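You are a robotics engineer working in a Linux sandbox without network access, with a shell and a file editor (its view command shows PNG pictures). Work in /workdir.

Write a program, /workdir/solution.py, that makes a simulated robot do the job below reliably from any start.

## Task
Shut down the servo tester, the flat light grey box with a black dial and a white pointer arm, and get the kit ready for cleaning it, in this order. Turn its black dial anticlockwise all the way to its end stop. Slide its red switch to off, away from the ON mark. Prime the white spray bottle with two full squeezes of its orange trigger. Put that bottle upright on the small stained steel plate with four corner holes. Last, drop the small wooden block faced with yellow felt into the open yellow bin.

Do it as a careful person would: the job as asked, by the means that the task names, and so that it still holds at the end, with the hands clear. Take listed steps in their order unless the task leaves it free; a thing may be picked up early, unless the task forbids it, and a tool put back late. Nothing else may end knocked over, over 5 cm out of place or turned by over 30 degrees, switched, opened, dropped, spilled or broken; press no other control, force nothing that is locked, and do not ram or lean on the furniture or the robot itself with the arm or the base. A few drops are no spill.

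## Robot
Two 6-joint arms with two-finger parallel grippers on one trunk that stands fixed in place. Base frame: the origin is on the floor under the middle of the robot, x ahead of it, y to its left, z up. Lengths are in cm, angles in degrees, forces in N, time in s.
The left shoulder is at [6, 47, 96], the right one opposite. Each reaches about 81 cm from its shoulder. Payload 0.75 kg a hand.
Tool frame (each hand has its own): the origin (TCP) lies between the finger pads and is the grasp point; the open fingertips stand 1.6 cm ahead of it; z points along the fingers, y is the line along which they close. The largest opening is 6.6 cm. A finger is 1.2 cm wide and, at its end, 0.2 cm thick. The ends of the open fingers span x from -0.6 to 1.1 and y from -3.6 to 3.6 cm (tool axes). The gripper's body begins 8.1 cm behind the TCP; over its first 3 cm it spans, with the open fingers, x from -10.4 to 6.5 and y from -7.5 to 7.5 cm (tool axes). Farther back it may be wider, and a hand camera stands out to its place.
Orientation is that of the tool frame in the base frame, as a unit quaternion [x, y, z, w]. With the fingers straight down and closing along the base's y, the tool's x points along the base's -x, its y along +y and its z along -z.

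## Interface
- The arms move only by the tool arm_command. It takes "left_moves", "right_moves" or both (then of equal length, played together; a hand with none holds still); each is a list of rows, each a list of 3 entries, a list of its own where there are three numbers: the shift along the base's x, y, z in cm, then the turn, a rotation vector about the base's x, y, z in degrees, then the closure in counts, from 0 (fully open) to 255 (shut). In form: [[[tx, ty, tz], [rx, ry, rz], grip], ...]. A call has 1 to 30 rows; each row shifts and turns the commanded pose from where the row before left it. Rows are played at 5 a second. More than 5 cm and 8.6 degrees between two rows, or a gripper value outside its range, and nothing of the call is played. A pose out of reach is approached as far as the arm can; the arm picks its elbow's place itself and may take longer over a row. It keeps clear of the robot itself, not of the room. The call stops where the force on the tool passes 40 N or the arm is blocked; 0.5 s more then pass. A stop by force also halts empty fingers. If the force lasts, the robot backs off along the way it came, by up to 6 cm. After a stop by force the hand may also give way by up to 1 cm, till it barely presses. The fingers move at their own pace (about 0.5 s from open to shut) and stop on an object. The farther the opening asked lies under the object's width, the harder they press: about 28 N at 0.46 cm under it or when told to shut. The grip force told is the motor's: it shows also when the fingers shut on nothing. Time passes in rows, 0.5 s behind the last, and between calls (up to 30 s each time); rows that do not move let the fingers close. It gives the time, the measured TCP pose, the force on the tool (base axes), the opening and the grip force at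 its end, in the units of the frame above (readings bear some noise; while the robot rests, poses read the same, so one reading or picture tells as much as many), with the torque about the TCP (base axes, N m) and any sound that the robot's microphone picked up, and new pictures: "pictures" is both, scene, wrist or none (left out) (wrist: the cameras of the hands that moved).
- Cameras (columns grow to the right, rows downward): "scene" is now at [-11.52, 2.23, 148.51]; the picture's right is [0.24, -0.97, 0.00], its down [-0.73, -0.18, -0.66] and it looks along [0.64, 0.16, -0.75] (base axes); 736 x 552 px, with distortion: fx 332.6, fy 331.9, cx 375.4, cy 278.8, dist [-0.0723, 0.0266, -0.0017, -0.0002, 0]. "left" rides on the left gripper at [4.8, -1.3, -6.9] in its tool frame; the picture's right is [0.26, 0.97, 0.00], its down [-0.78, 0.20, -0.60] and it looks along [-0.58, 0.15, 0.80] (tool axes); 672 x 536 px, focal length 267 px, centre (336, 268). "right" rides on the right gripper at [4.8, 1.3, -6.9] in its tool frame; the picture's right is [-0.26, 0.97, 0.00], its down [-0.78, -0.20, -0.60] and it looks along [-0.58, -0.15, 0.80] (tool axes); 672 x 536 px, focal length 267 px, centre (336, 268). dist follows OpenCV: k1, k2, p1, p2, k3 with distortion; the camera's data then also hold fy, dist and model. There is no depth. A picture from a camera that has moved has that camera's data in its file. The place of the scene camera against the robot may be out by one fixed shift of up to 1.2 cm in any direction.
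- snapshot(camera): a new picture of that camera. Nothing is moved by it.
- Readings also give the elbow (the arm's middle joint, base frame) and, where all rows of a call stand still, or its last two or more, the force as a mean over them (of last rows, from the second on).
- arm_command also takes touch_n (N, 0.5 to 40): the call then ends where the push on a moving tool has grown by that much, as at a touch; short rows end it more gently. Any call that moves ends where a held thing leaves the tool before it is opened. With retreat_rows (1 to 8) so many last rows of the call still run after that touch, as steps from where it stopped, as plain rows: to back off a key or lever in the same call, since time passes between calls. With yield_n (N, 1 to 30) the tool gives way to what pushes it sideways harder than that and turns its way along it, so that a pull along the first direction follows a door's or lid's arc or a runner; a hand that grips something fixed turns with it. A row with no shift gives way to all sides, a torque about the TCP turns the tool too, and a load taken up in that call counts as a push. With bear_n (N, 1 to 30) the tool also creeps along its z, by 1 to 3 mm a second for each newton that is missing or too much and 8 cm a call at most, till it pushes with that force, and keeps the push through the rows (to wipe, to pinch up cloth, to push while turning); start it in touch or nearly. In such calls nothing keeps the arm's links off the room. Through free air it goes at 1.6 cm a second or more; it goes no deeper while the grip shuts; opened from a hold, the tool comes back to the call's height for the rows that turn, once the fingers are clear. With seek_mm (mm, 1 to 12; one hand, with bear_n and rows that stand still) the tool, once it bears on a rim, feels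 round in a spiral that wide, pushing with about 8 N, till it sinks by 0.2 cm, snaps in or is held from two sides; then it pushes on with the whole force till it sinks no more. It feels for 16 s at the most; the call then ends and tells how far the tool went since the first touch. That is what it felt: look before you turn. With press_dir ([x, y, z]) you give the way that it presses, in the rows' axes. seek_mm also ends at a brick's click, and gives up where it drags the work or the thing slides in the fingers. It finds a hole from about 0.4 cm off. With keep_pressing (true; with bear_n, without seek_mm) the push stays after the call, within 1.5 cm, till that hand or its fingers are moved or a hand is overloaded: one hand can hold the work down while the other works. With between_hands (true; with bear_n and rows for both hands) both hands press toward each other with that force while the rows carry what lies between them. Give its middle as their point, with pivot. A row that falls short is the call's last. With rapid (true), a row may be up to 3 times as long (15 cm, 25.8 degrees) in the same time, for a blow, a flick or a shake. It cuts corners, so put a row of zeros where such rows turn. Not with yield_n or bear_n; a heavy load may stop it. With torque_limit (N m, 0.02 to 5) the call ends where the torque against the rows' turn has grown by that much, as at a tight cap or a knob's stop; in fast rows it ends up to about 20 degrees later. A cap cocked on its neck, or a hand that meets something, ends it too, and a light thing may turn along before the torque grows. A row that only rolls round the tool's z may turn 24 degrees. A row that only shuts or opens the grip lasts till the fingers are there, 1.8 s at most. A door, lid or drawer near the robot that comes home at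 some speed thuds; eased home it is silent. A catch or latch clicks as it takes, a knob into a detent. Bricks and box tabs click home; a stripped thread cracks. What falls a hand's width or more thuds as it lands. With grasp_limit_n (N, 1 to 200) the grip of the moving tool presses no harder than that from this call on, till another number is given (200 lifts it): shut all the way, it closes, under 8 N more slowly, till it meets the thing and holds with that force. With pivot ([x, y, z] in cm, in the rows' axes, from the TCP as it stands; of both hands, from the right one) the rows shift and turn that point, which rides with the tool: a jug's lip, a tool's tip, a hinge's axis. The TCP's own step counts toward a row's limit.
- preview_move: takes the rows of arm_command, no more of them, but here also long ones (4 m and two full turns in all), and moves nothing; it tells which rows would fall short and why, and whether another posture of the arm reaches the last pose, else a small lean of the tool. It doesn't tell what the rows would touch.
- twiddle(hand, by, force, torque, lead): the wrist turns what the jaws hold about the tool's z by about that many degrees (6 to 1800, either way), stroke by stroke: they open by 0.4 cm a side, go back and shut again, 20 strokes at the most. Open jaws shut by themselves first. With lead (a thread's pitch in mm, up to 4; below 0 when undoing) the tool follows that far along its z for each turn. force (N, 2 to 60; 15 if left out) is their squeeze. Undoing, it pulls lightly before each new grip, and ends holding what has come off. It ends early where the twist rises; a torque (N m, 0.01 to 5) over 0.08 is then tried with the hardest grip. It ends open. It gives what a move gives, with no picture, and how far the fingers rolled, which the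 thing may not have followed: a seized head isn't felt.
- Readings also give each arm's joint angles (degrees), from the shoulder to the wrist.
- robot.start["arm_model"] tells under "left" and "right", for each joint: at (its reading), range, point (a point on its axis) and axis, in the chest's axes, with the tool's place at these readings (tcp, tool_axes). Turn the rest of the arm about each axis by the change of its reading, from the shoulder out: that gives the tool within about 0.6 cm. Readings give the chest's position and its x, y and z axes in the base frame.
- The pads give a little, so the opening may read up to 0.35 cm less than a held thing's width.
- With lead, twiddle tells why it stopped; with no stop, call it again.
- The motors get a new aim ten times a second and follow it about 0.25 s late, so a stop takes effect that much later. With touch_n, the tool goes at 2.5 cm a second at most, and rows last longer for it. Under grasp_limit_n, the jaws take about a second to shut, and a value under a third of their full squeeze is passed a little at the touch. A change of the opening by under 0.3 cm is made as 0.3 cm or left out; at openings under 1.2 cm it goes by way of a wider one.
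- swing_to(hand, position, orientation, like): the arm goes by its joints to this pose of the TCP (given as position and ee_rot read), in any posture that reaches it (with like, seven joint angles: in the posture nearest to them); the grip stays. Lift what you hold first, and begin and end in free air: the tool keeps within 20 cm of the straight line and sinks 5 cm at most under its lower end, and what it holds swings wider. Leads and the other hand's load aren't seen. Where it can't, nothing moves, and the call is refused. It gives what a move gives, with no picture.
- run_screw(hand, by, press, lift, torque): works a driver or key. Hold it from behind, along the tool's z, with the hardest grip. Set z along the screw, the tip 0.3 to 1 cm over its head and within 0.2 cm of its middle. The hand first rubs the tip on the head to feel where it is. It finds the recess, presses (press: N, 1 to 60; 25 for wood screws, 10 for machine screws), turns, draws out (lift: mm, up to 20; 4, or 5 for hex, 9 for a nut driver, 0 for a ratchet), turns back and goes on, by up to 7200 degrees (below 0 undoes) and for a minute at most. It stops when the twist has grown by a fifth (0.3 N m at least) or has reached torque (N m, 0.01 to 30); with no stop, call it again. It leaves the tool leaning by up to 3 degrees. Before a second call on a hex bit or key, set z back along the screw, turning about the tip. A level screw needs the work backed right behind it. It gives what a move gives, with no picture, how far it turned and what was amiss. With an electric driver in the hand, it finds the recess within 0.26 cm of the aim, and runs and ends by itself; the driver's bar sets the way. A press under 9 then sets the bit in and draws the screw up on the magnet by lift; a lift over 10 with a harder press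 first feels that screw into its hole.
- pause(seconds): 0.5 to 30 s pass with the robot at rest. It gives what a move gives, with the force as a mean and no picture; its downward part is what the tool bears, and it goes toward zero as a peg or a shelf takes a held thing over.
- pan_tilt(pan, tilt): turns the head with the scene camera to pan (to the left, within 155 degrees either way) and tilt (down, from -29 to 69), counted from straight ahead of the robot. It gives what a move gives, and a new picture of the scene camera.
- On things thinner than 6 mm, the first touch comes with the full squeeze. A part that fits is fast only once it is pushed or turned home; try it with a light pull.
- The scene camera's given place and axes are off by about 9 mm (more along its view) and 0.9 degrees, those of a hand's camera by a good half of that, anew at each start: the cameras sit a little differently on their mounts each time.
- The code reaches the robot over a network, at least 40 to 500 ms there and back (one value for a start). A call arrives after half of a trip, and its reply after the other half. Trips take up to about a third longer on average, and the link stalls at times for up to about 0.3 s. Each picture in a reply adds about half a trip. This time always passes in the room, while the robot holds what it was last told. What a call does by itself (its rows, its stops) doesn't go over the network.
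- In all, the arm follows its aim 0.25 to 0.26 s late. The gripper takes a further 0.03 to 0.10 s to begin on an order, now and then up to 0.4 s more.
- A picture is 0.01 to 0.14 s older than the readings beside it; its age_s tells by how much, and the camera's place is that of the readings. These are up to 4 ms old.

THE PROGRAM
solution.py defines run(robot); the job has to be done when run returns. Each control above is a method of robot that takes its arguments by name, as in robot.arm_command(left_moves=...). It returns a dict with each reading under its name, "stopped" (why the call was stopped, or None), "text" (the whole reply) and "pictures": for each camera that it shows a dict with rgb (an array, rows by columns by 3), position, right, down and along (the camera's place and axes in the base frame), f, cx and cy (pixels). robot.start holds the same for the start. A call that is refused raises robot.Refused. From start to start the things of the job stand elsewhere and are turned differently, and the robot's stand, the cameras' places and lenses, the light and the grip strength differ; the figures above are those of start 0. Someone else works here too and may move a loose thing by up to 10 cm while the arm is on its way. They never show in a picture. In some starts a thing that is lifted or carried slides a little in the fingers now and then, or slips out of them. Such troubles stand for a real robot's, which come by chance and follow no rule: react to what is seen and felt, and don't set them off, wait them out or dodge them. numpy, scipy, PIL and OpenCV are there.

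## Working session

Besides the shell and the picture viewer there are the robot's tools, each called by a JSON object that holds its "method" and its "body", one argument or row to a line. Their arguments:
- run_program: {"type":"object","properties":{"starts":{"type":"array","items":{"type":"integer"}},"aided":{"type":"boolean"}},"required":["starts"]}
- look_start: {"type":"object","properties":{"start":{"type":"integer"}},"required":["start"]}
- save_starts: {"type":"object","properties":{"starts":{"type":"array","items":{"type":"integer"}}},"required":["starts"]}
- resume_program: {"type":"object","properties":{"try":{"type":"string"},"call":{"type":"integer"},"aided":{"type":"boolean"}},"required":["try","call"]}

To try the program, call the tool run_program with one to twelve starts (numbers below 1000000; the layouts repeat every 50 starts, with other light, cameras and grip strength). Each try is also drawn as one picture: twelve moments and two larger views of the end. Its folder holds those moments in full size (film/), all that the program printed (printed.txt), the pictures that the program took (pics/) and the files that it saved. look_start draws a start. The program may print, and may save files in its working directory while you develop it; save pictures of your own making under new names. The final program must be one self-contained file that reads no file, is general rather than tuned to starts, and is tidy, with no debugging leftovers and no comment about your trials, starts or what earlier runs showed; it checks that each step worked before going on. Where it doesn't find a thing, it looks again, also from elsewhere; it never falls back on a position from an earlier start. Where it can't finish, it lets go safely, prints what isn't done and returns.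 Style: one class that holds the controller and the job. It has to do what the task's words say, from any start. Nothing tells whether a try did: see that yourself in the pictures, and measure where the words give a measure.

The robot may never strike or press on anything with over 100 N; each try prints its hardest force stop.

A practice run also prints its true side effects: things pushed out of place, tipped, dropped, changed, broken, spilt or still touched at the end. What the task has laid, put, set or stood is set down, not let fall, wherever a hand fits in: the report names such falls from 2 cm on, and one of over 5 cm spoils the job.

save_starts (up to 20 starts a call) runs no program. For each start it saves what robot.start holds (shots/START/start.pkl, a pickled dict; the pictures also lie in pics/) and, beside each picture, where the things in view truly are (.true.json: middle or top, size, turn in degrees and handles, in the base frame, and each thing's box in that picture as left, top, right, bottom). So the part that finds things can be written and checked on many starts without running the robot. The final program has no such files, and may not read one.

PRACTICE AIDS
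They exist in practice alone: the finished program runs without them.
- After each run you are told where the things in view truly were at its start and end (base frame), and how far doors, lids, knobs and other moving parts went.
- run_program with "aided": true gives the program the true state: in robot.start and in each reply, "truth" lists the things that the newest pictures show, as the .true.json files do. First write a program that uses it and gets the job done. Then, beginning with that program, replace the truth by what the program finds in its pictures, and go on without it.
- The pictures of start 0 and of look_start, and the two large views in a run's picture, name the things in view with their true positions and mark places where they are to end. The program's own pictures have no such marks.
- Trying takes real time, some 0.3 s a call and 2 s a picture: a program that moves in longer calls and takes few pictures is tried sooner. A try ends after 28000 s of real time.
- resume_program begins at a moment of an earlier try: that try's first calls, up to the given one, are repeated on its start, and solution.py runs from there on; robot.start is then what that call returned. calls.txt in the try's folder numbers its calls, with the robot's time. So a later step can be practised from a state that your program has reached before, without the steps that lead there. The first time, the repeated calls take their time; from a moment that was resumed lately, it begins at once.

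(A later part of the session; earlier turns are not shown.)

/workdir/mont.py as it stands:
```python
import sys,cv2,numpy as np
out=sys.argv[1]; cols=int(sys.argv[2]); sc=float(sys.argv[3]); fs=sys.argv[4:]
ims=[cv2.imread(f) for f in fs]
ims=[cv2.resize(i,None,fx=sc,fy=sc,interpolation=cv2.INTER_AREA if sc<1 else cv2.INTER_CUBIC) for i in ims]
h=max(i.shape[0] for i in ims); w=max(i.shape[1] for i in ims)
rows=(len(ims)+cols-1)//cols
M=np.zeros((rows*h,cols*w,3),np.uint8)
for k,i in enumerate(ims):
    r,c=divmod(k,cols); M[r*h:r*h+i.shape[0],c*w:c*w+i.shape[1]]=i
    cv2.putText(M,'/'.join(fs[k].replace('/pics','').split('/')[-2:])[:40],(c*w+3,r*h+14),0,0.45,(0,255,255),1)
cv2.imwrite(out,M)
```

{"method": "run_program", "body": {
  "starts": [7101,7105,7107,7112,7114,7117,7121,7126,7128,7132,7135,7139]
}}

```text
start 7101: the program ran to its end; ended at 277 s after 209 calls; force stops 0; side effects: none; picture: runs/052_start7101/film.png
truly, at the start (base frame, cm): servo dial middle [37.4, -36.1, 94.3], turned to 80.0 degrees (shut 0.0, open 120.0); servo tester switch middle [35.6, -32.6, 93.8], slid to 1.0 (shut 0.0, open 1.0); flux remover bottle trigger middle [32.2, -25.9, 108.0], turned to -0.0 degrees (shut 0.0, open 20.0); flux remover bottle middle [29.1, -25.4, 101.2], turned 171.0 degrees; steel plate middle [45.8, -5.0, 90.2], turned 95.0 degrees; felt block middle [38.3, 14.2, 91.8], turned -174.0 degrees; parts bin middle [34.0, 26.5, 92.6], turned -126.0 degrees; sanding block middle [34.0, 46.0, 91.5], turned -85.0 degrees; sweep key middle [34.5, -39.2, 93.4], slid to -0.0 (shut 0.0, open 0.2); servo horn middle [38.6, -44.8, 95.8], turned to 20.1 degrees (shut -70.0, open 70.0); vice jaw middle [26.1, 67.0, 97.0], slid to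 0.0 (shut 0.0, open 8.0); servo tester middle [38.0, -40.0, 92.7], turned -90.0 degrees; printed panel middle [47.0, 46.0, 90.6], turned -87.0 degrees; vice screw bar middle [18.6, 67.0, 94.6], turned to 0.0 degrees (shut 0.0, open 200.0); servo middle [55.6, 48.0, 92.0], turned -96.0 degrees; servo middle [55.6, 55.5, 92.0], turned -88.0 degrees
truly, at the end (base frame, cm): servo dial middle [37.2, -36.8, 94.3], turned to 0.0 degrees (shut 0.0, open 120.0); servo tester switch middle [34.1, -33.6, 93.8], slid to 0.01 (shut 0.0, open 1.0); flux remover bottle middle [46.9, -4.7, 101.7], turned 176.0 degrees; steel plate middle [45.8, -5.0, 90.2], turned 95.0 degrees; felt block middle [35.0, 27.1, 92.2], turned 54.0 degrees; parts bin middle [34.0, 26.5, 92.6], turned -126.0 degrees; servo horn middle [38.7, -44.4, 95.8], turned to -60.0 degrees (shut -70.0, open 70.0); vice jaw middle [26.1, 67.0, 97.0], slid to 0.0 (shut 0.0, open 8.0); sanding block middle [34.0, 46.0, 91.5], turned -85.0 degrees; sweep key middle [34.6, -40.2, 93.4], slid to -0.0 (shut 0.0, open 0.2); vice screw bar middle [18.6, 67.0, 94.6], turned to 0.0 degrees (shut 0.0, open 200.0); servo tester middle [38.1, -40.7, 92.7], turned -85.0 degrees; printed panel middle [47.0, 46.0, 90.6], turned -87.0 degrees; test key middle [52.9, -51.0, 93.0], slid to -0.0 (shut 0.0, open 0.2); spare fuse middle [53.0, -60.5, 91.8], turned -90.0 degrees; servo middle [55.6, 55.5, 92.0], turned -88.0 degrees
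truly, parts that move: servo dial turns from 0 (shut) to 120 (open) degrees: 80 at the start, -0 to 80.1 on the way, 0 at the end; servo tester switch slides from 0 (shut) to 10 (open) mm: 10 at the start, -0 to 10 on the way, 0.1 at the end; flux remover bottle trigger turns from 0 (shut) to 20 (open) degrees: -0 at the start, -0 to 20 on the way, -0 at the end; sweep key slides from 0 (shut) to 2 (open) mm: -0 at the start, -0 to -0 on the way, -0 at the end; servo horn turns from -70 (shut) to 70 (open) degrees: 20.1 at the start, -60 to 20.1 on the way, -60 at the end; vice jaw slides from 0 (shut) to 80 (open) mm: 0 at the start, 0 to 0 on the way, 0 at the end; vice screw bar turns from 0 (shut) to 200 (open) degrees: 0 at the start, 0 to 0 on the way, 0 at the end; test key slides from 0 (shut) to 2 (open) mm: -0 at the start, -0 to -0 on the way, -0 at the end
Setback (drop the block into the bin): the block is not where it was
All done.

start 7105: the program ran to its end; ended at 762 s after 441 calls; force stops 0; side effects: none; picture: runs/052_start7105/film.png
truly, at the start (base frame, cm): servo dial middle [62.4, -26.1, 94.3], turned to 80.0 degrees (shut 0.0, open 120.0); servo tester switch middle [60.6, -22.6, 93.8], slid to 1.0 (shut 0.0, open 1.0); flux remover bottle trigger middle [62.6, -17.5, 108.0], turned to -0.0 degrees (shut 0.0, open 20.0); flux remover bottle middle [62.2, -14.4, 101.2], turned 97.0 degrees; steel plate middle [67.0, 12.0, 90.2], turned -90.0 degrees; felt block middle [56.6, 1.4, 91.8], turned 55.0 degrees; parts bin middle [64.1, 32.5, 92.6], turned -56.0 degrees; wire brush middle [56.5, -82.0, 92.0], turned -88.0 degrees
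truly, at the end (base frame, cm): servo dial middle [60.9, -26.6, 94.3], turned to 0.0 degrees (shut 0.0, open 120.0); servo tester switch middle [58.4, -22.9, 93.8], slid to 0.0 (shut 0.0, open 1.0); flux remover bottle trigger middle [69.5, 14.3, 108.5], turned to -0.0 degrees (shut 0.0, open 20.0); flux remover bottle middle [66.9, 12.7, 101.7], turned -148.0 degrees; steel plate middle [67.0, 12.0, 90.2], turned -90.0 degrees; felt block middle [63.5, 32.9, 92.2], turned 117.0 degrees; parts bin middle [64.4, 32.6, 92.6], turned -54.0 degrees; vice screw bar middle [43.6, 77.0, 94.6], turned to 0.0 degrees (shut 0.0, open 200.0); vice jaw middle [51.1, 77.0, 97.0], slid to 0.0 (shut 0.0, open 8.0); sanding block middle [59.0, 56.0, 91.5], turned -85.0 degrees; servo horn middle [61.1, -34.3, 95.8], turned to -60.0 degrees (shut -70.0, open 70.0); sweep key middle [57.7, -29.5, 93.4], slid to -0.0 (shut 0.0, open 0.2)
truly, parts that move: servo dial turns from 0 (shut) to 120 (open) degrees: 80 at the start, 0 to 80 on the way, 0 at the end; servo tester switch slides from 0 (shut) to 10 (open) mm: 10 at the start, -0 to 10 on the way, 0 at the end; flux remover bottle trigger turns from 0 (shut) to 20 (open) degrees: -0 at the start, -0 to 20 on the way, -0 at the end; vice jaw slides from 0 (shut) to 80 (open) mm: 0 at the start, 0 to 0 on the way, 0 at the end; vice screw bar turns from 0 (shut) to 200 (open) degrees: 0 at the start, 0 to 0 on the way, 0 at the end; servo horn turns from -70 (shut) to 70 (open) degrees: 20 at the start, -60 to 20 on the way, -60 at the end; sweep key slides from 0 (shut) to 2 (open) mm: -0 at the start, -0 to -0 on the way, -0 at the end; test key slides from 0 (shut) to 2 (open) mm: -0 at the start, -0 to -0 on the way, -0 at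 the end
Setback (drop the block into the bin): the block is not where it was
All done.

start 7107: the program ran to its end; ended at 222 s after 181 calls; force stops 0; side effects: none; picture: runs/052_start7107/film.png
truly, at the start (base frame, cm): servo dial middle [42.4, -31.1, 94.3], turned to 80.0 degrees (shut 0.0, open 120.0); servo tester switch middle [40.6, -27.6, 93.8], slid to 1.0 (shut 0.0, open 1.0); flux remover bottle trigger middle [46.5, -13.7, 108.0], turned to -0.0 degrees (shut 0.0, open 20.0); flux remover bottle middle [48.7, -15.8, 101.2], turned -44.0 degrees; steel plate middle [43.1, 0.7, 90.2], turned 35.0 degrees; felt block middle [34.0, 16.6, 91.8], turned -36.0 degrees; parts bin middle [47.3, 27.5, 92.6], turned -145.0 degrees; sanding block middle [39.0, 51.0, 91.5], turned -85.0 degrees; sweep key middle [39.5, -34.2, 93.4], slid to -0.0 (shut 0.0, open 0.2); vice jaw middle [31.1, 72.0, 97.0], slid to 0.0 (shut 0.0, open 8.0); servo tester middle [43.0, -35.0, 92.7], turned -90.0 degrees; servo horn middle [43.6, -39.8, 95.8], turned to 20.1 degrees (shut -70.0, open 70.0); vice screw bar middle [23.6, 72.0, 94.6], turned to 0.0 degrees (shut 0.0, open 200.0); printed panel middle [52.0, 51.0, 90.6], turned -87.0 degrees; servo middle [60.7, 53.0, 92.0], turned -96.0 degrees; servo middle [60.7, 60.5, 92.0], turned -88.0 degrees
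truly, at the end (base frame, cm): servo dial middle [42.1, -31.2, 94.3], turned to 0.0 degrees (shut 0.0, open 120.0); servo tester switch middle [39.2, -27.7, 93.8], slid to -0.0 (shut 0.0, open 1.0); flux remover bottle trigger middle [40.0, 4.0, 108.5], turned to -0.0 degrees (shut 0.0, open 20.0); flux remover bottle middle [42.0, 1.7, 101.7], turned -48.0 degrees; steel plate middle [43.1, 0.7, 90.2], turned 35.0 degrees; felt block middle [47.8, 27.4, 92.2], turned 44.0 degrees; parts bin middle [47.3, 27.5, 92.6], turned -145.0 degrees; sanding block middle [39.0, 51.0, 91.5], turned -85.0 degrees; vice jaw middle [31.1, 72.0, 97.0], slid to 0.0 (shut 0.0, open 8.0); servo horn middle [43.0, -38.8, 95.8], turned to -60.0 degrees (shut -70.0, open 70.0); vice screw bar middle [23.6, 72.0, 94.6], turned to 0.0 degrees (shut 0.0, open 200.0); sweep key middle [39.2, -34.3, 93.4], slid to -0.0 (shut 0.0, open 0.2); servo tester middle [42.7, -35.1, 92.7], turned -90.0 degrees; printed panel middle [52.0, 51.0, 90.6], turned -87.0 degrees; test key middle [57.9, -46.0, 93.0], slid to -0.0 (shut 0.0, open 0.2); spare fuse middle [58.0, -55.5, 91.8], turned -90.0 degrees
truly, parts that move: servo dial turns from 0 (shut) to 120 (open) degrees: 80 at the start, -0 to 80 on the way, 0 at the end; servo tester switch slides from 0 (shut) to 10 (open) mm: 10 at the start, -0 to 10 on the way, -0 at the end; flux remover bottle trigger turns from 0 (shut) to 20 (open) degrees: -0 at the start, -0 to 20 on the way, -0 at the end; sweep key slides from 0 (shut) to 2 (open) mm: -0 at the start, -0 to -0 on the way, -0 at the end; vice jaw slides from 0 (shut) to 80 (open) mm: 0 at the start, 0 to 0 on the way, 0 at the end; servo horn turns from -70 (shut) to 70 (open) degrees: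 20.1 at the start, -60 to 20.1 on the way, -60 at the end; vice screw bar turns from 0 (shut) to 200 (open) degrees: 0 at the start, 0 to 0 on the way, 0 at the end; test key slides from 0 (shut) to 2 (open) mm: -0 at the start, -0 to -0 on the way, -0 at the end
Setback (turn the dial to its stop): stopped in row 4 (right hand): the held thing left the tool; the commanded pose is now the measured one
All done.

start 7112: the program ran to its end; ended at 221 s after 174 calls; force stops 0; side effects: none; picture: runs/052_start7112/film.png
truly, at the start (base frame, cm): servo dial middle [42.4, -31.1, 94.3], turned to 80.0 degrees (shut 0.0, open 120.0); servo tester switch middle [40.6, -27.6, 93.8], slid to 1.0 (shut 0.0, open 1.0); flux remover bottle trigger middle [32.6, -14.7, 108.0], turned to -0.0 degrees (shut 0.0, open 20.0); flux remover bottle middle [32.7, -17.8, 101.2], turned -88.0 degrees; steel plate middle [47.0, 7.0, 90.2], turned -90.0 degrees; felt block middle [37.1, -4.8, 91.8], turned 122.0 degrees; parts bin middle [37.5, 22.0, 92.6], turned -37.0 degrees; sweep key middle [39.5, -34.2, 93.4], slid to -0.0 (shut 0.0, open 0.2); sanding block middle [39.0, 51.0, 91.5], turned -85.0 degrees; servo horn middle [43.6, -39.8, 95.8], turned to 20.1 degrees (shut -70.0, open 70.0); servo tester middle [43.0, -35.0, 92.7], turned -90.0 degrees; vice jaw middle [31.1, 72.0, 97.0], slid to 0.0 (shut 0.0, open 8.0); vice screw bar middle [23.6, 72.0, 94.6], turned to 0.0 degrees (shut 0.0, open 200.0); printed panel middle [52.0, 51.0, 90.6], turned -87.0 degrees; servo middle [60.7, 53.0, 92.0], turned -96.0 degrees; test key middle [57.9, -46.0, 93.0], slid to -0.0 (shut 0.0, open 0.2)
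truly, at the end (base frame, cm): servo dial middle [42.5, -30.9, 94.3], turned to 0.0 degrees (shut 0.0, open 120.0); servo tester switch middle [39.7, -27.4, 93.8], slid to -0.0 (shut 0.0, open 1.0); flux remover bottle trigger middle [46.8, 11.4, 108.5], turned to -0.0 degrees (shut 0.0, open 20.0); flux remover bottle middle [46.6, 8.3, 101.7], turned -93.0 degrees; steel plate middle [47.0, 7.0, 90.2], turned -90.0 degrees; felt block middle [37.0, 22.7, 92.2], turned 144.0 degrees; parts bin middle [37.5, 22.0, 92.6], turned -37.0 degrees; sanding block middle [39.0, 51.0, 91.5], turned -85.0 degrees; vice jaw middle [31.1, 72.0, 97.0], slid to 0.0 (shut 0.0, open 8.0); servo horn middle [43.4, -38.5, 95.8], turned to -60.0 degrees (shut -70.0, open 70.0); vice screw bar middle [23.6, 72.0, 94.6], turned to 0.0 degrees (shut 0.0, open 200.0); sweep key middle [39.6, -34.0, 93.4], slid to -0.0 (shut 0.0, open 0.2); servo tester middle [43.1, -34.8, 92.7], turned -90.0 degrees; printed panel middle [52.0, 51.0, 90.6], turned -87.0 degrees; test key middle [57.9, -46.0, 93.0], slid to -0.0 (shut 0.0, open 0.2); spare fuse middle [58.0, -55.5, 91.8], turned -90.0 degrees
truly, parts that move: servo dial turns from 0 (shut) to 120 (open) degrees: 80 at the start, -0 to 81.6 on the way, 0 at the end; servo tester switch slides from 0 (shut) to 10 (open) mm: 10 at the start, -0 to 10 on the way, -0 at the end; flux remover bottle trigger turns from 0 (shut) to 20 (open) degrees: -0 at the start, -0 to 20 on the way, -0 at the end; sweep key slides from 0 (shut) to 2 (open) mm: -0 at the start, -0 to -0 on the way, -0 at the end; servo horn turns from -70 (shut) to 70 (open) degrees: 20.1 at the start, -60 to 21.4 on the way, -60 at the end; vice jaw slides from 0 (shut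) to 80 (open) mm: 0 at the start, 0 to 0 on the way, 0 at the end; vice screw bar turns from 0 (shut) to 200 (open) degrees: 0 at the start, 0 to 0 on the way, 0 at the end; test key slides from 0 (shut) to 2 (open) mm: -0 at the start, -0 to -0 on the way, -0 at the end
Setback (drop the block into the bin): the block is not where it was
All done.

start 7114: the program ran to its end; ended at 197 s after 174 calls; force stops 0; side effects: none; picture: runs/052_start7114/film.png
truly, at the start (base frame, cm): servo dial middle [37.4, -36.1, 94.3], turned to 80.0 degrees (shut 0.0, open 120.0); servo tester switch middle [35.6, -32.6, 93.8], slid to 1.0 (shut 0.0, open 1.0); flux remover bottle middle [47.2, -11.2, 101.2], turned 175.0 degrees; steel plate middle [42.0, 2.0, 90.2], turned -90.0 degrees; felt block middle [30.5, 5.7, 91.8], turned -19.0 degrees; parts bin middle [40.8, 24.2, 92.6], turned 83.0 degrees; sanding block middle [34.0, 46.0, 91.5], turned -85.0 degrees; sweep key middle [34.5, -39.2, 93.4], slid to -0.0 (shut 0.0, open 0.2); servo horn middle [38.6, -44.8, 95.8], turned to 20.1 degrees (shut -70.0, open 70.0); vice jaw middle [26.1, 67.0, 97.0], slid to 0.0 (shut 0.0, open 8.0); servo tester middle [38.0, -40.0, 92.7], turned -90.0 degrees; printed panel middle [47.0, 46.0, 90.6], turned -87.0 degrees; vice screw bar middle [18.6, 67.0, 94.6], turned to 0.0 degrees (shut 0.0, open 200.0); servo middle [55.7, 48.0, 92.0], turned -96.0 degrees; servo middle [55.7, 55.5, 92.0], turned -88.0 degrees; servo middle [55.7, 63.0, 92.0], turned -80.0 degrees
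truly, at the end (base frame, cm): servo dial middle [37.2, -36.1, 94.3], turned to 0.0 degrees (shut 0.0, open 120.0); servo tester switch middle [34.3, -32.7, 93.8], slid to -0.0 (shut 0.0, open 1.0); flux remover bottle trigger middle [43.8, 5.3, 108.5], turned to -0.0 degrees (shut 0.0, open 20.0); flux remover bottle middle [40.9, 4.3, 101.7], turned -161.0 degrees; steel plate middle [42.0, 2.0, 90.2], turned -90.0 degrees; felt block middle [39.9, 23.9, 92.2], turned -102.0 degrees; parts bin middle [40.5, 24.2, 92.6], turned 83.0 degrees; servo horn middle [38.2, -43.7, 95.8], turned to -60.0 degrees (shut -70.0, open 70.0); sanding block middle [34.0, 46.0, 91.5], turned -85.0 degrees; sweep key middle [34.3, -39.3, 93.4], slid to -0.0 (shut 0.0, open 0.2); servo tester middle [37.9, -40.0, 92.7], turned -88.0 degrees; printed panel middle [47.0, 46.0, 90.6], turned -87.0 degrees; test key middle [52.9, -51.0, 93.0], slid to -0.0 (shut 0.0, open 0.2); spare fuse middle [53.0, -60.5, 91.8], turned -90.0 degrees; servo middle [55.7, 55.5, 92.0], turned -88.0 degrees; servo middle [55.7, 48.0, 92.0], turned -96.0 degrees
truly, parts that move: servo dial turns from 0 (shut) to 120 (open) degrees: 80 at the start, -0 to 80.2 on the way, 0 at the end; servo tester switch slides from 0 (shut) to 10 (open) mm: 10 at the start, -0 to 10 on the way, -0 at the end; sweep key slides from 0 (shut) to 2 (open) mm: -0 at the start, -0 to -0 on the way, -0 at the end; servo horn turns from -70 (shut) to 70 (open) degrees: 20.1 at the start, -60 to 20.1 on the way, -60 at the end; vice jaw slides from 0 (shut) to 80 (open) mm: 0 at the start, 0 to 0 on the way, 0 at the end; vice screw bar turns from 0 (shut) to 200 (open) degrees: 0 at the start, 0 to 0 on the way, 0 at the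 end; test key slides from 0 (shut) to 2 (open) mm: -0 at the start, -0 to -0 on the way, -0 at the end; flux remover bottle trigger turns from 0 (shut) to 20 (open) degrees: -0 at the start, -0 to 20 on the way, -0 at the end
All done.

start 7117: the program ran to its end; ended at 1091 s after 670 calls; force stops 0; side effects: spray tipped; spray on the floor; spray was dropped, not set down; picture: runs/052_start7117/film.png
truly, at the start (base frame, cm): servo dial middle [57.4, -26.1, 94.3], turned to 80.0 degrees (shut 0.0, open 120.0); servo tester switch middle [55.6, -22.6, 93.8], slid to 1.0 (shut 0.0, open 1.0); flux remover bottle trigger middle [47.6, 0.6, 108.0], turned to -0.0 degrees (shut 0.0, open 20.0); flux remover bottle middle [47.5, 3.7, 101.2], turned 92.0 degrees; steel plate middle [61.1, 1.8, 90.2], turned 123.0 degrees; felt block middle [50.6, 15.4, 91.8], turned -7.0 degrees; parts bin middle [52.4, 34.2, 92.6], turned -123.0 degrees; wire brush middle [51.5, -82.0, 92.0], turned -88.0 degrees
truly, at the end (base frame, cm): servo dial middle [56.5, -26.7, 94.3], turned to 0.0 degrees (shut 0.0, open 120.0); servo tester switch middle [53.5, -23.4, 93.8], slid to -0.0 (shut 0.0, open 1.0); flux remover bottle trigger middle [81.8, 45.9, 1.6], turned to -0.0 degrees (shut 0.0, open 20.0); flux remover bottle middle [74.6, 47.8, 2.2], turned -129.0 degrees; steel plate middle [61.1, 1.8, 90.2], turned 123.0 degrees; felt block middle [50.6, 15.4, 91.8], turned -7.0 degrees; parts bin middle [52.4, 34.2, 92.6], turned -123.0 degrees; servo horn middle [57.8, -34.2, 95.8], turned to -60.0 degrees (shut -70.0, open 70.0); sweep key middle [53.8, -30.0, 93.4], slid to -0.0 (shut 0.0, open 0.2); servo tester middle [57.3, -30.5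, 92.7], turned -87.0 degrees
truly, parts that move: servo dial turns from 0 (shut) to 120 (open) degrees: 80 at the start, 0 to 80.2 on the way, 0 at the end; servo tester switch slides from 0 (shut) to 10 (open) mm: 10 at the start, -0 to 10 on the way, -0 at the end; flux remover bottle trigger turns from 0 (shut) to 20 (open) degrees: -0 at the start, -0 to 20 on the way, -0 at the end; servo horn turns from -70 (shut) to 70 (open) degrees: 20 at the start, -60 to 20.1 on the way, -60 at the end; sweep key slides from 0 (shut) to 2 (open) mm: -0 at the start, -0 to -0 on the way, -0 at the end; vice screw bar turns from 0 (shut) to 200 (open) degrees: 0 at the start, 0 to 0 on the way, 0 at the end; vice jaw slides from 0 (shut) to 80 (open) mm: 0 at the start, 0 to 0 on the way, 0 at the end; test key slides from 0 (shut) to 2 (open) mm: -0 at the start, -0 to -0 on the way, -0 at the end
Setback (prime the bottle): the bottle is not where it was
Setback (put the bottle on the plate): the bottle is not to be seen
Setback (put the bottle on the plate): the bottle is not to be seen
Setback (put the bottle on the plate): the bottle is not to be seen
Setback (put the bottle on the plate): the bottle is not to be seen
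Setback (put the bottle on the plate): the bottle is not to be seen
Setback (put the bottle on the plate): the bottle is not to be seen
Setback (put the bottle on the plate): the bottle is not to be seen
Setback (put the bottle on the plate): the bottle is not to be seen
Setback (put the bottle on the plate): the bottle is not to be seen
Setback (put the bottle on the plate): the bottle is not to be seen
Setback (put the bottle on the plate): the bottle is not to be seen
Setback (put the bottle on the plate): the bottle is not to be seen
Setback (put the bottle on the plate): the bottle is not to be seen
Setback (put the bottle on the plate): the bottle is not to be seen
Setback (put the bottle on the plate): the bottle is not to be seen
Setback (put the bottle on the plate): the bottle is not to be seen
Setback (put the bottle on the plate): the bottle is not to be seen
Setback (put the bottle on the plate): the bottle is not where it was
Setback (put the bottle on the plate): the bottle is not to be seen
Setback (put the bottle on the plate): the bottle is not to be seen
Not done: put the bottle on the plate; drop the block into the bin; see that the bottle still stands on the plate

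start 7121: the program ran to its end; ended at 300 s after 242 calls; force stops 0; side effects: none; picture: runs/052_start7121/film.png
truly, at the start (base frame, cm): servo dial middle [47.4, -36.1, 94.3], turned to 80.0 degrees (shut 0.0, open 120.0); servo tester switch middle [45.6, -32.6, 93.8], slid to 1.0 (shut 0.0, open 1.0); flux remover bottle trigger middle [57.5, -21.3, 108.0], turned to -0.0 degrees (shut 0.0, open 20.0); flux remover bottle middle [54.7, -20.0, 101.2], turned 156.0 degrees; steel plate middle [48.4, -4.7, 90.2], turned 27.0 degrees; felt block middle [39.5, 14.8, 91.8], turned 104.0 degrees; parts bin middle [48.5, 27.0, 92.6], turned -157.0 degrees; sanding block middle [44.0, 46.0, 91.5], turned -85.0 degrees; vice jaw middle [36.1, 67.0, 97.0], slid to 0.0 (shut 0.0, open 8.0); sweep key middle [44.5, -39.2, 93.4], slid to -0.0 (shut 0.0, open 0.2); vice screw bar middle [28.6, 67.0, 94.6], turned to 0.0 degrees (shut 0.0, open 200.0); servo horn middle [48.6, -44.8, 95.8], turned to 20.1 degrees (shut -70.0, open 70.0); servo tester middle [48.0, -40.0, 92.7], turned -90.0 degrees; printed panel middle [57.0, 46.0, 90.6], turned -87.0 degrees; servo middle [65.7, 48.0, 92.0], turned -96.0 degrees; servo middle [65.7, 55.5, 92.0], turned -88.0 degrees
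truly, at the end (base frame, cm): servo dial middle [47.2, -36.2, 94.3], turned to 0.0 degrees (shut 0.0, open 120.0); servo tester switch middle [44.4, -32.7, 93.8], slid to 0.0 (shut 0.0, open 1.0); flux remover bottle middle [49.6, -5.0, 101.7], turned 176.0 degrees; steel plate middle [48.4, -4.7, 90.2], turned 27.0 degrees; felt block middle [48.4, 27.1, 92.2], turned -155.0 degrees; parts bin middle [48.5, 27.0, 92.6], turned -157.0 degrees; vice jaw middle [36.1, 67.0, 97.0], slid to 0.0 (shut 0.0, open 8.0); vice screw bar middle [28.6, 67.0, 94.6], turned to 0.0 degrees (shut 0.0, open 200.0); servo horn middle [48.0, -43.8, 95.8], turned to -60.0 degrees (shut -70.0, open 70.0); sanding block middle [44.0, 46.0, 91.5], turned -85.0 degrees; sweep key middle [44.2, -39.3, 93.4], slid to -0.0 (shut 0.0, open 0.2); servo tester middle [47.7, -40.1, 92.7], turned -90.0 degrees; printed panel middle [57.0, 46.0, 90.6], turned -87.0 degrees; test key middle [62.9, -51.0, 93.0], slid to -0.0 (shut 0.0, open 0.2); spare fuse middle [63.0, -60.5, 91.8], turned -90.0 degrees
truly, parts that move: servo dial turns from 0 (shut) to 120 (open) degrees: 80 at the start, -0 to 80 on the way, 0 at the end; servo tester switch slides from 0 (shut) to 10 (open) mm: 10 at the start, -0 to 10 on the way, 0 at the end; flux remover bottle trigger turns from 0 (shut) to 20 (open) degrees: -0 at the start, -0 to 20 on the way, -0 at the end; vice jaw slides from 0 (shut) to 80 (open) mm: 0 at the start, 0 to 0 on the way, 0 at the end; sweep key slides from 0 (shut) to 2 (open) mm: -0 at the start, -0 to -0 on the way, -0 at the end; vice screw bar turns from 0 (shut) to 200 (open) degrees: 0 at the start, 0 to 0 on the way, 0 at the end; servo horn turns from -70 (shut) to 70 (open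) degrees: 20.1 at the start, -60 to 20.1 on the way, -60 at the end; test key slides from 0 (shut) to 2 (open) mm: -0 at the start, -0 to -0 on the way, -0 at the end
Setback (turn the dial to its stop): stopped in row 4 (right hand): the held thing left the tool; the commanded pose is now the measured one
Setback (turn the dial to its stop): stopped in row 4 (right hand): the held thing left the tool; the commanded pose is now the measured one
Setback (turn the dial to its stop): stopped in row 4 (right hand): the held thing left the tool; the commanded pose is now the measured one
All done.

start 7126: the program ran to its end; ended at 204 s after 175 calls; force stops 0; side effects: none; picture: runs/052_start7126/film.png
truly, at the start (base frame, cm): servo dial middle [47.4, -26.1, 94.3], turned to 80.0 degrees (shut 0.0, open 120.0); servo tester switch middle [45.6, -22.6, 93.8], slid to 1.0 (shut 0.0, open 1.0); flux remover bottle trigger middle [53.3, -5.5, 108.0], turned to -0.0 degrees (shut 0.0, open 20.0); flux remover bottle middle [51.1, -7.6, 101.2], turned -136.0 degrees; steel plate middle [52.0, 12.0, 90.2], turned -90.0 degrees; felt block middle [40.9, 16.4, 91.8], turned 153.0 degrees; parts bin middle [47.6, 30.5, 92.6], turned 105.0 degrees; sweep key middle [44.5, -29.2, 93.4], slid to -0.0 (shut 0.0, open 0.2); servo tester middle [48.0, -30.0, 92.7], turned -90.0 degrees; servo horn middle [48.6, -34.8, 95.8], turned to 20.0 degrees (shut -70.0, open 70.0)
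truly, at the end (base frame, cm): servo dial middle [47.1, -26.3, 94.3], turned to 0.0 degrees (shut 0.0, open 120.0); servo tester switch middle [44.2, -22.9, 93.8], slid to -0.0 (shut 0.0, open 1.0); flux remover bottle trigger middle [52.0, 16.7, 108.5], turned to -0.0 degrees (shut 0.0, open 20.0); flux remover bottle middle [51.6, 13.7, 101.7], turned -96.0 degrees; steel plate middle [52.0, 12.0, 90.2], turned -90.0 degrees; felt block middle [47.2, 29.9, 92.2], turned 115.0 degrees; parts bin middle [47.6, 30.5, 92.6], turned 106.0 degrees; sanding block middle [44.0, 56.0, 91.5], turned -85.0 degrees; vice jaw middle [36.1, 77.0, 97.0], slid to 0.0 (shut 0.0, open 8.0); vice screw bar middle [28.6, 77.0, 94.6], turned to 0.0 degrees (shut 0.0, open 200.0); servo horn middle [48.1, -33.9, 95.8], turned to -60.0 degrees (shut -70.0, open 70.0); sweep key middle [44.3, -29.5, 93.4], slid to -0.0 (shut 0.0, open 0.2); servo tester middle [47.8, -30.2, 92.7], turned -89.0 degrees; printed panel middle [57.0, 56.0, 90.6], turned -87.0 degrees; spare fuse middle [63.0, -50.5, 91.8], turned -90.0 degrees; spare fuse middle [63.0, -55.0, 91.8], turned -90.0 degrees
truly, parts that move: servo dial turns from 0 (shut) to 120 (open) degrees: 80 at the start, -0 to 80.5 on the way, 0 at the end; servo tester switch slides from 0 (shut) to 10 (open) mm: 10 at the start, -0 to 10 on the way, -0 at the end; flux remover bottle trigger turns from 0 (shut) to 20 (open) degrees: -0 at the start, -0 to 20 on the way, -0 at the end; sweep key slides from 0 (shut) to 2 (open) mm: -0 at the start, -0 to -0 on the way, -0 at the end; servo horn turns from -70 (shut) to 70 (open) degrees: 20 at the start, -60 to 20.3 on the way, -60 at the end; test key slides from 0 (shut) to 2 (open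) mm: -0 at the start, -0 to -0 on the way, -0 at the end; vice jaw slides from 0 (shut) to 80 (open) mm: 0 at the start, 0 to 0 on the way, 0 at the end; vice screw bar turns from 0 (shut) to 200 (open) degrees: 0 at the start, 0 to 0 on the way, 0 at the end
All done.

start 7128: the program ran to its end; ended at 222 s after 171 calls; force stops 0; side effects: none; picture: runs/052_start7128/film.png
truly, at the start (base frame, cm): servo dial middle [47.4, -26.1, 94.3], turned to 80.0 degrees (shut 0.0, open 120.0); servo tester switch middle [45.6, -22.6, 93.8], slid to 1.0 (shut 0.0, open 1.0); flux remover bottle trigger middle [55.4, -4.9, 108.0], turned to -0.0 degrees (shut 0.0, open 20.0); flux remover bottle middle [58.3, -5.9, 101.2], turned -17.0 degrees; steel plate middle [52.0, 12.0, 90.2], turned -90.0 degrees; felt block middle [40.7, 9.8, 91.8], turned 168.0 degrees; parts bin middle [42.7, 26.4, 92.6], turned -21.0 degrees; sweep key middle [44.5, -29.2, 93.4], slid to -0.0 (shut 0.0, open 0.2); servo tester middle [48.0, -30.0, 92.7], turned -90.0 degrees; servo horn middle [48.6, -34.8, 95.8], turned to 20.0 degrees (shut -70.0, open 70.0)
truly, at the end (base frame, cm): servo dial middle [46.8, -26.2, 94.3], turned to 0.0 degrees (shut 0.0, open 120.0); servo tester switch middle [43.9, -22.8, 93.8], slid to -0.0 (shut 0.0, open 1.0); flux remover bottle trigger middle [48.2, 14.5, 108.5], turned to -0.0 degrees (shut 0.0, open 20.0); flux remover bottle middle [51.1, 13.5, 101.7], turned -19.0 degrees; steel plate middle [52.0, 12.0, 90.2], turned -90.0 degrees; felt block middle [42.6, 26.6, 92.2], turned 167.0 degrees; parts bin middle [42.7, 26.4, 92.6], turned -21.0 degrees; sanding block middle [44.0, 56.0, 91.5], turned -85.0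 degrees; vice jaw middle [36.1, 77.0, 97.0], slid to 0.0 (shut 0.0, open 8.0); vice screw bar middle [28.6, 77.0, 94.6], turned to 0.0 degrees (shut 0.0, open 200.0); servo horn middle [47.8, -33.8, 95.8], turned to -60.0 degrees (shut -70.0, open 70.0); sweep key middle [44.0, -29.4, 93.4], slid to -0.0 (shut 0.0, open 0.2); servo tester middle [47.5, -30.1, 92.7], turned -88.0 degrees; printed panel middle [57.0, 56.0, 90.6], turned -87.0 degrees; wire brush middle [41.5, -82.0, 92.0], turned -88.0 degrees; spare fuse middle [63.0, -50.5, 91.8], turned -90.0 degrees
truly, parts that move: servo dial turns from 0 (shut) to 120 (open) degrees: 80 at the start, -0 to 80 on the way, 0 at the end; servo tester switch slides from 0 (shut) to 10 (open) mm: 10 at the start, -0 to 10 on the way, -0 at the end; flux remover bottle trigger turns from 0 (shut) to 20 (open) degrees: -0 at the start, -0 to 20 on the way, -0 at the end; sweep key slides from 0 (shut) to 2 (open) mm: -0 at the start, -0 to -0 on the way, -0 at the end; servo horn turns from -70 (shut) to 70 (open) degrees: 20 at the start, -60 to 20 on the way, -60 at the end; test key slides from 0 (shut) to 2 (open) mm: -0 at the start, -0 to -0 on the way, -0 at the end; vice jaw slides from 0 (shut) to 80 (open) mm: 0 at the start, 0 to 0 on the way, 0 at the end; vice screw bar turns from 0 (shut) to 200 (open) degrees: 0 at the start, 0 to 0 on the way, 0 at the end
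Setback (drop the block into the bin): the block is not where it was
All done.

start 7132: the program ran to its end; ended at 370 s after 282 calls; force stops 0; side effects: none; picture: runs/052_start7132/film.png
truly, at the start (base frame, cm): servo dial middle [57.4, -26.1, 94.3], turned to 80.0 degrees (shut 0.0, open 120.0); servo tester switch middle [55.6, -22.6, 93.8], slid to 1.0 (shut 0.0, open 1.0); flux remover bottle trigger middle [63.2, -10.6, 108.0], turned to -0.0 degrees (shut 0.0, open 20.0); flux remover bottle middle [60.8, -8.6, 101.2], turned 139.0 degrees; steel plate middle [62.5, 9.5, 90.2], turned -83.0 degrees; felt block middle [52.1, 8.9, 91.8], turned -73.0 degrees; parts bin middle [63.8, 24.4, 92.6], turned 90.0 degrees; wire brush middle [51.5, -82.0, 92.0], turned -88.0 degrees
truly, at the end (base frame, cm): servo dial middle [56.6, -26.2, 94.3], turned to 0.0 degrees (shut 0.0, open 120.0); servo tester switch middle [53.6, -22.8, 93.8], slid to -0.0 (shut 0.0, open 1.0); flux remover bottle trigger middle [63.7, 11.3, 108.5], turned to -0.0 degrees (shut 0.0, open 20.0); flux remover bottle middle [62.0, 8.8, 101.7], turned -123.0 degrees; steel plate middle [62.5, 9.5, 90.2], turned -83.0 degrees; felt block middle [63.4, 24.0, 92.2], turned -93.0 degrees; parts bin middle [64.2, 24.4, 92.6], turned 90.0 degrees; vice screw bar middle [38.6, 77.0, 94.6], turned to 0.0 degrees (shut 0.0, open 200.0); vice jaw middle [46.1, 77.0, 97.0], slid to 0.0 (shut 0.0, open 8.0); sanding block middle [54.0, 56.0, 91.5], turned -85.0 degrees; servo horn middle [57.7, -33.8, 95.8], turned to -60.0 degrees (shut -70.0, open 70.0); sweep key middle [53.8, -29.4, 93.4], slid to -0.0 (shut 0.0, open 0.2)
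truly, parts that move: servo dial turns from 0 (shut) to 120 (open) degrees: 80 at the start, -0 to 80.3 on the way, 0 at the end; servo tester switch slides from 0 (shut) to 10 (open) mm: 10 at the start, -0 to 10 on the way, -0 at the end; flux remover bottle trigger turns from 0 (shut) to 20 (open) degrees: -0 at the start, -0 to 20 on the way, -0 at the end; servo horn turns from -70 (shut) to 70 (open) degrees: 20 at the start, -60 to 20.1 on the way, -60 at the end; sweep key slides from 0 (shut) to 2 (open) mm: -0 at the start, -0 to -0 on the way, -0 at the end; vice screw bar turns from 0 (shut) to 200 (open) degrees: 0 at the start, 0 to 0 on the way, 0 at the end; vice jaw slides from 0 (shut) to 80 (open) mm: 0 at the start, 0 to 0 on the way, 0 at the end; test key slides from 0 (shut) to 2 (open) mm: -0 at the start, -0 to -0 on the way, -0 at the end
Setback (drop the block into the bin): the bin is not where it was
Setback (drop the block into the bin): stopped in row 9 (left hand): the held thing left the tool; the commanded pose is now the measured one
All done.

start 7135: the program ran to its end; ended at 212 s after 190 calls; force stops 0; side effects: none; picture: runs/052_start7135/film.png
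truly, at the start (base frame, cm): servo dial middle [52.4, -31.1, 94.3], turned to 80.0 degrees (shut 0.0, open 120.0); servo tester switch middle [50.6, -27.6, 93.8], slid to 1.0 (shut 0.0, open 1.0); flux remover bottle trigger middle [54.9, -17.0, 108.0], turned to -0.0 degrees (shut 0.0, open 20.0); flux remover bottle middle [55.8, -14.0, 101.2], turned 74.0 degrees; steel plate middle [58.4, 1.0, 90.2], turned 174.0 degrees; felt block middle [51.7, 13.7, 91.8], turned -118.0 degrees; parts bin middle [48.9, 30.0, 92.6], turned 76.0 degrees; sanding block middle [49.0, 51.0, 91.5], turned -85.0 degrees; vice screw bar middle [33.6, 72.0, 94.6], turned to 0.0 degrees (shut 0.0, open 200.0); vice jaw middle [41.1, 72.0, 97.0], slid to 0.0 (shut 0.0, open 8.0); sweep key middle [49.5, -34.2, 93.4], slid to -0.0 (shut 0.0, open 0.2); servo tester middle [53.0, -35.0, 92.7], turned -90.0 degrees; servo horn middle [53.6, -39.8, 95.8], turned to 20.1 degrees (shut -70.0, open 70.0); printed panel middle [62.0, 51.0, 90.6], turned -87.0 degrees
truly, at the end (base frame, cm): servo dial middle [51.6, -31.3, 94.3], turned to 0.0 degrees (shut 0.0, open 120.0); servo tester switch middle [48.8, -27.9, 93.8], slid to -0.0 (shut 0.0, open 1.0); flux remover bottle trigger middle [53.0, -6.8, 108.5], turned to -0.0 degrees (shut 0.0, open 20.0); flux remover bottle middle [52.5, -3.8, 101.7], turned 99.0 degrees; steel plate middle [53.1, -2.5, 90.2], turned 175.0 degrees; felt block middle [48.4, 30.7, 92.2], turned -109.0 degrees; parts bin middle [48.9, 30.0, 92.6], turned 75.0 degrees; vice screw bar middle [33.6, 72.0, 94.6], turned to 0.0 degrees (shut 0.0, open 200.0); vice jaw middle [41.1, 72.0, 97.0], slid to 0.0 (shut 0.0, open 8.0); sanding block middle [49.0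, 51.0, 91.5], turned -85.0 degrees; servo horn middle [52.6, -38.9, 95.8], turned to -60.0 degrees (shut -70.0, open 70.0); sweep key middle [48.8, -34.5, 93.4], slid to -0.0 (shut 0.0, open 0.2); servo tester middle [52.3, -35.2, 92.7], turned -89.0 degrees; printed panel middle [62.0, 51.0, 90.6], turned -87.0 degrees
truly, parts that move: servo dial turns from 0 (shut) to 120 (open) degrees: 80 at the start, 0 to 80 on the way, 0 at the end; servo tester switch slides from 0 (shut) to 10 (open) mm: 10 at the start, -0 to 10 on the way, -0 at the end; flux remover bottle trigger turns from 0 (shut) to 20 (open) degrees: -0 at the start, -0 to 20 on the way, -0 at the end; vice screw bar turns from 0 (shut) to 200 (open) degrees: 0 at the start, 0 to 0 on the way, 0 at the end; vice jaw slides from 0 (shut) to 80 (open) mm: 0 at the start, 0 to 0 on the way, 0 at the end; sweep key slides from 0 (shut) to 2 (open) mm: -0 at the start, -0 to -0 on the way, -0 at the end; servo horn turns from -70 (shut) to 70 (open) degrees: 20.1 at the start, -60 to 20.1 on the way, -60 at the end; test key slides from 0 (shut) to 2 (open) mm: -0 at the start, -0 to -0 on the way, -0 at the end
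All done.

start 7139: the program ran to its end; ended at 273 s after 192 calls; force stops 0; side effects: none; picture: runs/052_start7139/film.png
truly, at the start (base frame, cm): servo dial middle [57.4, -26.1, 94.3], turned to 80.0 degrees (shut 0.0, open 120.0); servo tester switch middle [55.6, -22.6, 93.8], slid to 1.0 (shut 0.0, open 1.0); flux remover bottle trigger middle [59.4, -0.2, 108.0], turned to -0.0 degrees (shut 0.0, open 20.0); flux remover bottle middle [56.7, -1.8, 101.2], turned -149.0 degrees; steel plate middle [62.0, 12.0, 90.2], turned -90.0 degrees; felt block middle [49.2, 8.8, 91.8], turned -145.0 degrees; parts bin middle [56.6, 38.3, 92.6], turned -94.0 degrees; wire brush middle [51.5, -82.0, 92.0], turned -88.0 degrees
truly, at the end (base frame, cm): servo dial middle [56.2, -26.1, 94.3], turned to 0.0 degrees (shut 0.0, open 120.0); servo tester switch middle [53.3, -22.7, 93.8], slid to -0.0 (shut 0.0, open 1.0); flux remover bottle trigger middle [62.7, 15.4, 108.5], turned to -0.0 degrees (shut 0.0, open 20.0); flux remover bottle middle [61.6, 12.6, 101.7], turned -111.0 degrees; steel plate middle [62.0, 12.0, 90.2], turned -90.0 degrees; felt block middle [57.5, 37.8, 92.2], turned -93.0 degrees; parts bin middle [56.7, 38.3, 92.6], turned -94.0 degrees; vice screw bar middle [38.6, 77.0, 94.6], turned to 0.0 degrees (shut 0.0, open 200.0); vice jaw middle [46.1, 77.0, 97.0], slid to 0.0 (shut 0.0, open 8.0); sanding block middle [54.0, 56.0, 91.5], turned -85.0 degrees; servo horn middle [57.4, -33.7, 95.8], turned to -60.0 degrees (shut -70.0, open 70.0); sweep key middle [53.5, -29.3, 93.4], slid to -0.0 (shut 0.0, open 0.2)
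truly, parts that move: servo dial turns from 0 (shut) to 120 (open) degrees: 80 at the start, 0 to 80 on the way, 0 at the end; servo tester switch slides from 0 (shut) to 10 (open) mm: 10 at the start, -0 to 10 on the way, -0 at the end; flux remover bottle trigger turns from 0 (shut) to 20 (open) degrees: -0 at the start, -0 to 20 on the way, -0 at the end; servo horn turns from -70 (shut) to 70 (open) degrees: 20 at the start, -60 to 20 on the way, -60 at the end; sweep key slides from 0 (shut) to 2 (open) mm: -0 at the start, -0 to -0 on the way, -0 at the end; vice jaw slides from 0 (shut) to 80 (open) mm: 0 at the start, 0 to 0 on the way, 0 at the end; vice screw bar turns from 0 (shut) to 200 (open) degrees: 0 at the start, 0 to 0 on the way, 0 at the end; test key slides from 0 (shut) to 2 (open) mm: -0 at the start, -0 to -0 on the way, -0 at the end
All done.
```

View /workdir/runs/052_start7117/film.png

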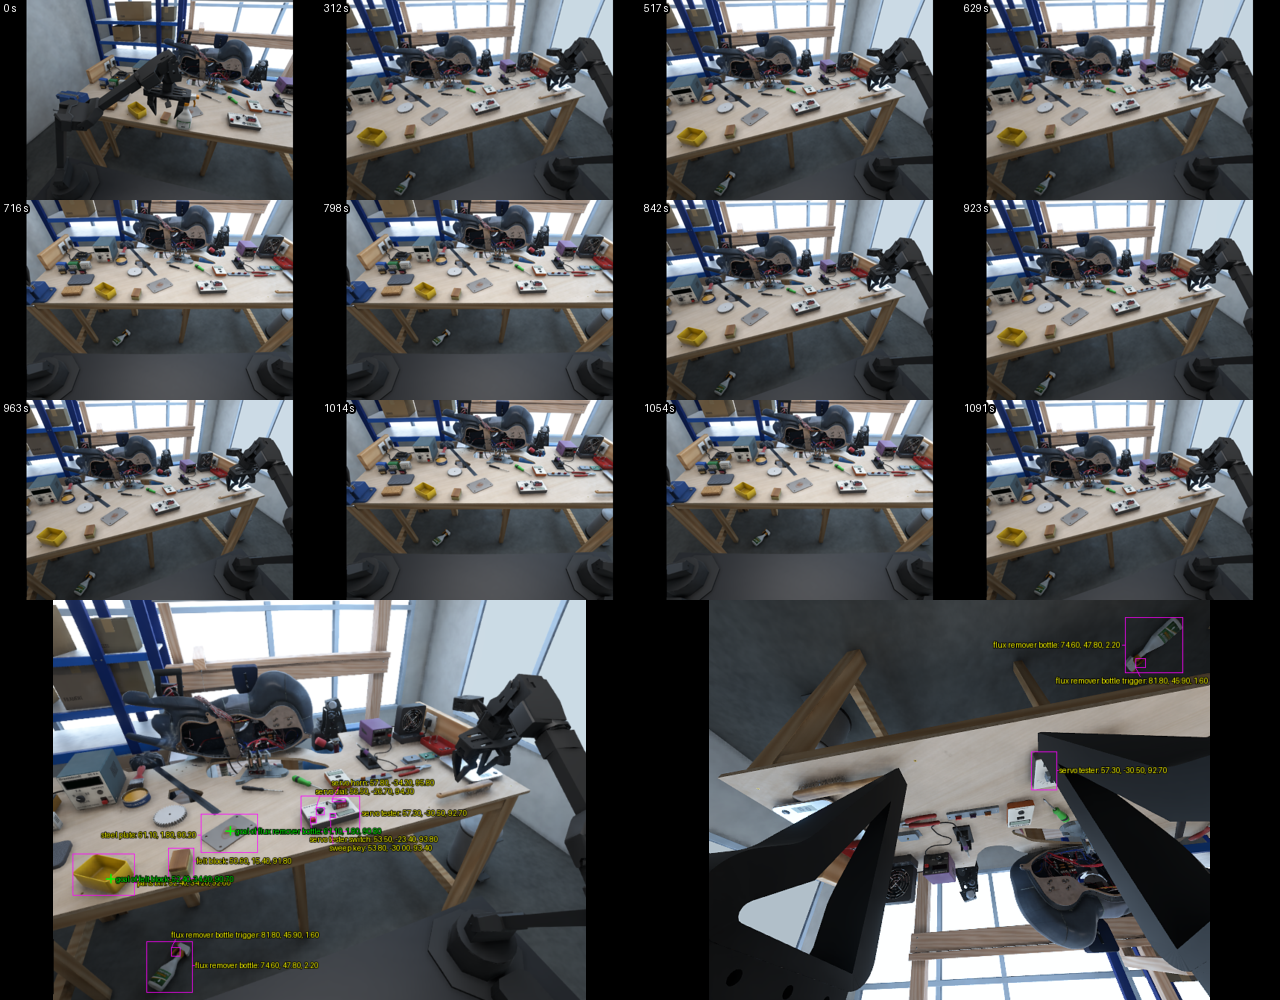

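```bash
cd /workdir && sed -n 50,150p runs/052_start7117/calls.txt | awk '{printf "%s:%s:%s  ", $1,$2,substr($4,1,5)}'; echo; ls runs/052_start7117/pics | grep png | head -60 | tr '\n' ' '
```

```text
50:79.8:swing  51:80.2:snaps  52:82.6:arm_c  53:84.5:swing  54:85.7:swing  55:86.0:snaps  56:88.4:arm_c  57:89.7:arm_c  58:90.0:snaps  59:91.6:arm_c  60:92.0:snaps  61:93.5:arm_c  62:94.7:arm_c  63:95.7:arm_c  64:97.0:arm_c  65:98.3:pause  66:100.8:arm_c  67:101.8:arm_c  68:103.2:arm_c  69:104.6:arm_c  70:105.8:arm_c  71:106.2:snaps  72:108.6:arm_c  73:110.5:swing  74:111.8:swing  75:112.1:snaps  76:114.6:arm_c  77:116.7:swing  78:118.2:swing  79:120.0:swing  80:121.5:swing  81:121.9:snaps  82:123.6:arm_c  83:124.8:arm_c  84:125.1:snaps  85:126.9:arm_c  86:127.2:snaps  87:130.6:arm_c  88:132.3:swing  89:133.7:swing  90:135.4:swing  91:136.8:swing  92:137.2:snaps  93:141.0:arm_c  94:143.3:swing  95:145.7:swing  96:147.6:swing  97:149.1:swing  98:149.5:snaps  99:151.3:arm_c  100:152.5:arm_c  101:152.9:snaps  102:154.8:arm_c  103:155.1:snaps  104:156.4:arm_c  105:157.5:arm_c  106:158.6:arm_c  107:159.7:arm_c  108:160.9:arm_c  109:162.0:arm_c  110:163.2:arm_c  111:164.2:arm_c  112:165.3:arm_c  113:166.4:arm_c  114:168.2:arm_c  115:169.9:arm_c  116:170.9:arm_c  117:172.0:arm_c  118:173.1:arm_c  119:174.9:arm_c  120:176.4:arm_c  121:176.8:snaps  122:178.7:arm_c  123:179.8:arm_c  124:180.1:snaps  125:181.9:arm_c  126:182.2:snaps  127:183.6:arm_c  128:184.0:snaps  129:185.8:arm_c  130:186.2:snaps  131:188.8:arm_c  132:190.8:swing  133:193.1:swing  134:195.2:swing  135:196.8:swing  136:197.1:snaps  137:200.9:pan_t  138:201.4:snaps  139:204.7:swing  140:206.3:swing  141:207.3:arm_c  142:207.7:snaps  143:209.7:swing  144:211.3:swing  145:214.4:swing  146:215.9:swing  147:217.1:arm_c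  148:217.4:snaps  149:219.5:swing  150:221.1:swing  
000_left.png 000_right.png 000_scene.png 005_scene.png 006_scene.png 011_right.png 015_right.png 017_right.png 028_right.png 033_scene.png 038_right.png 041_right.png 044_right.png 058_right.png 062_scene.png 067_right.png 070_right.png 073_right.png 086_right.png 091_scene.png 098_left.png 102_left.png 104_left.png 111_scene.png 118_left.png 121_left.png 124_left.png 144_left.png 147_left.png 150_left.png 152_left.png 154_left.png 161_scene.png 162_scene.png 163_scene.png 167_right.png 174_left.png 179_right.png 184_left.png 186_scene.png 187_scene.png 188_scene.png 189_scene.png 193_right.png 200_left.png 205_right.png 210_left.png 212_scene.png 213_scene.png 214_scene.png 215_scene.png 219_right.png 226_left.png 231_right.png 236_left.png 238_scene.png 239_scene.png 240_scene.png 241_scene.png 245_right.png 
```

```bash
cd /workdir && rm -f m.png && p=runs/052_start7117/pics && python mont.py m.png 4 0.55 $p/091_scene.png $p/098_left.png $p/102_left.png $p/104_left.png $p/111_scene.png $p/118_left.png $p/121_left.png $p/124_left.png $p/144_left.png $p/147_left.png $p/150_left.png $p/152_left.png $p/154_left.png $p/161_scene.png
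```

```text
(no output)
```

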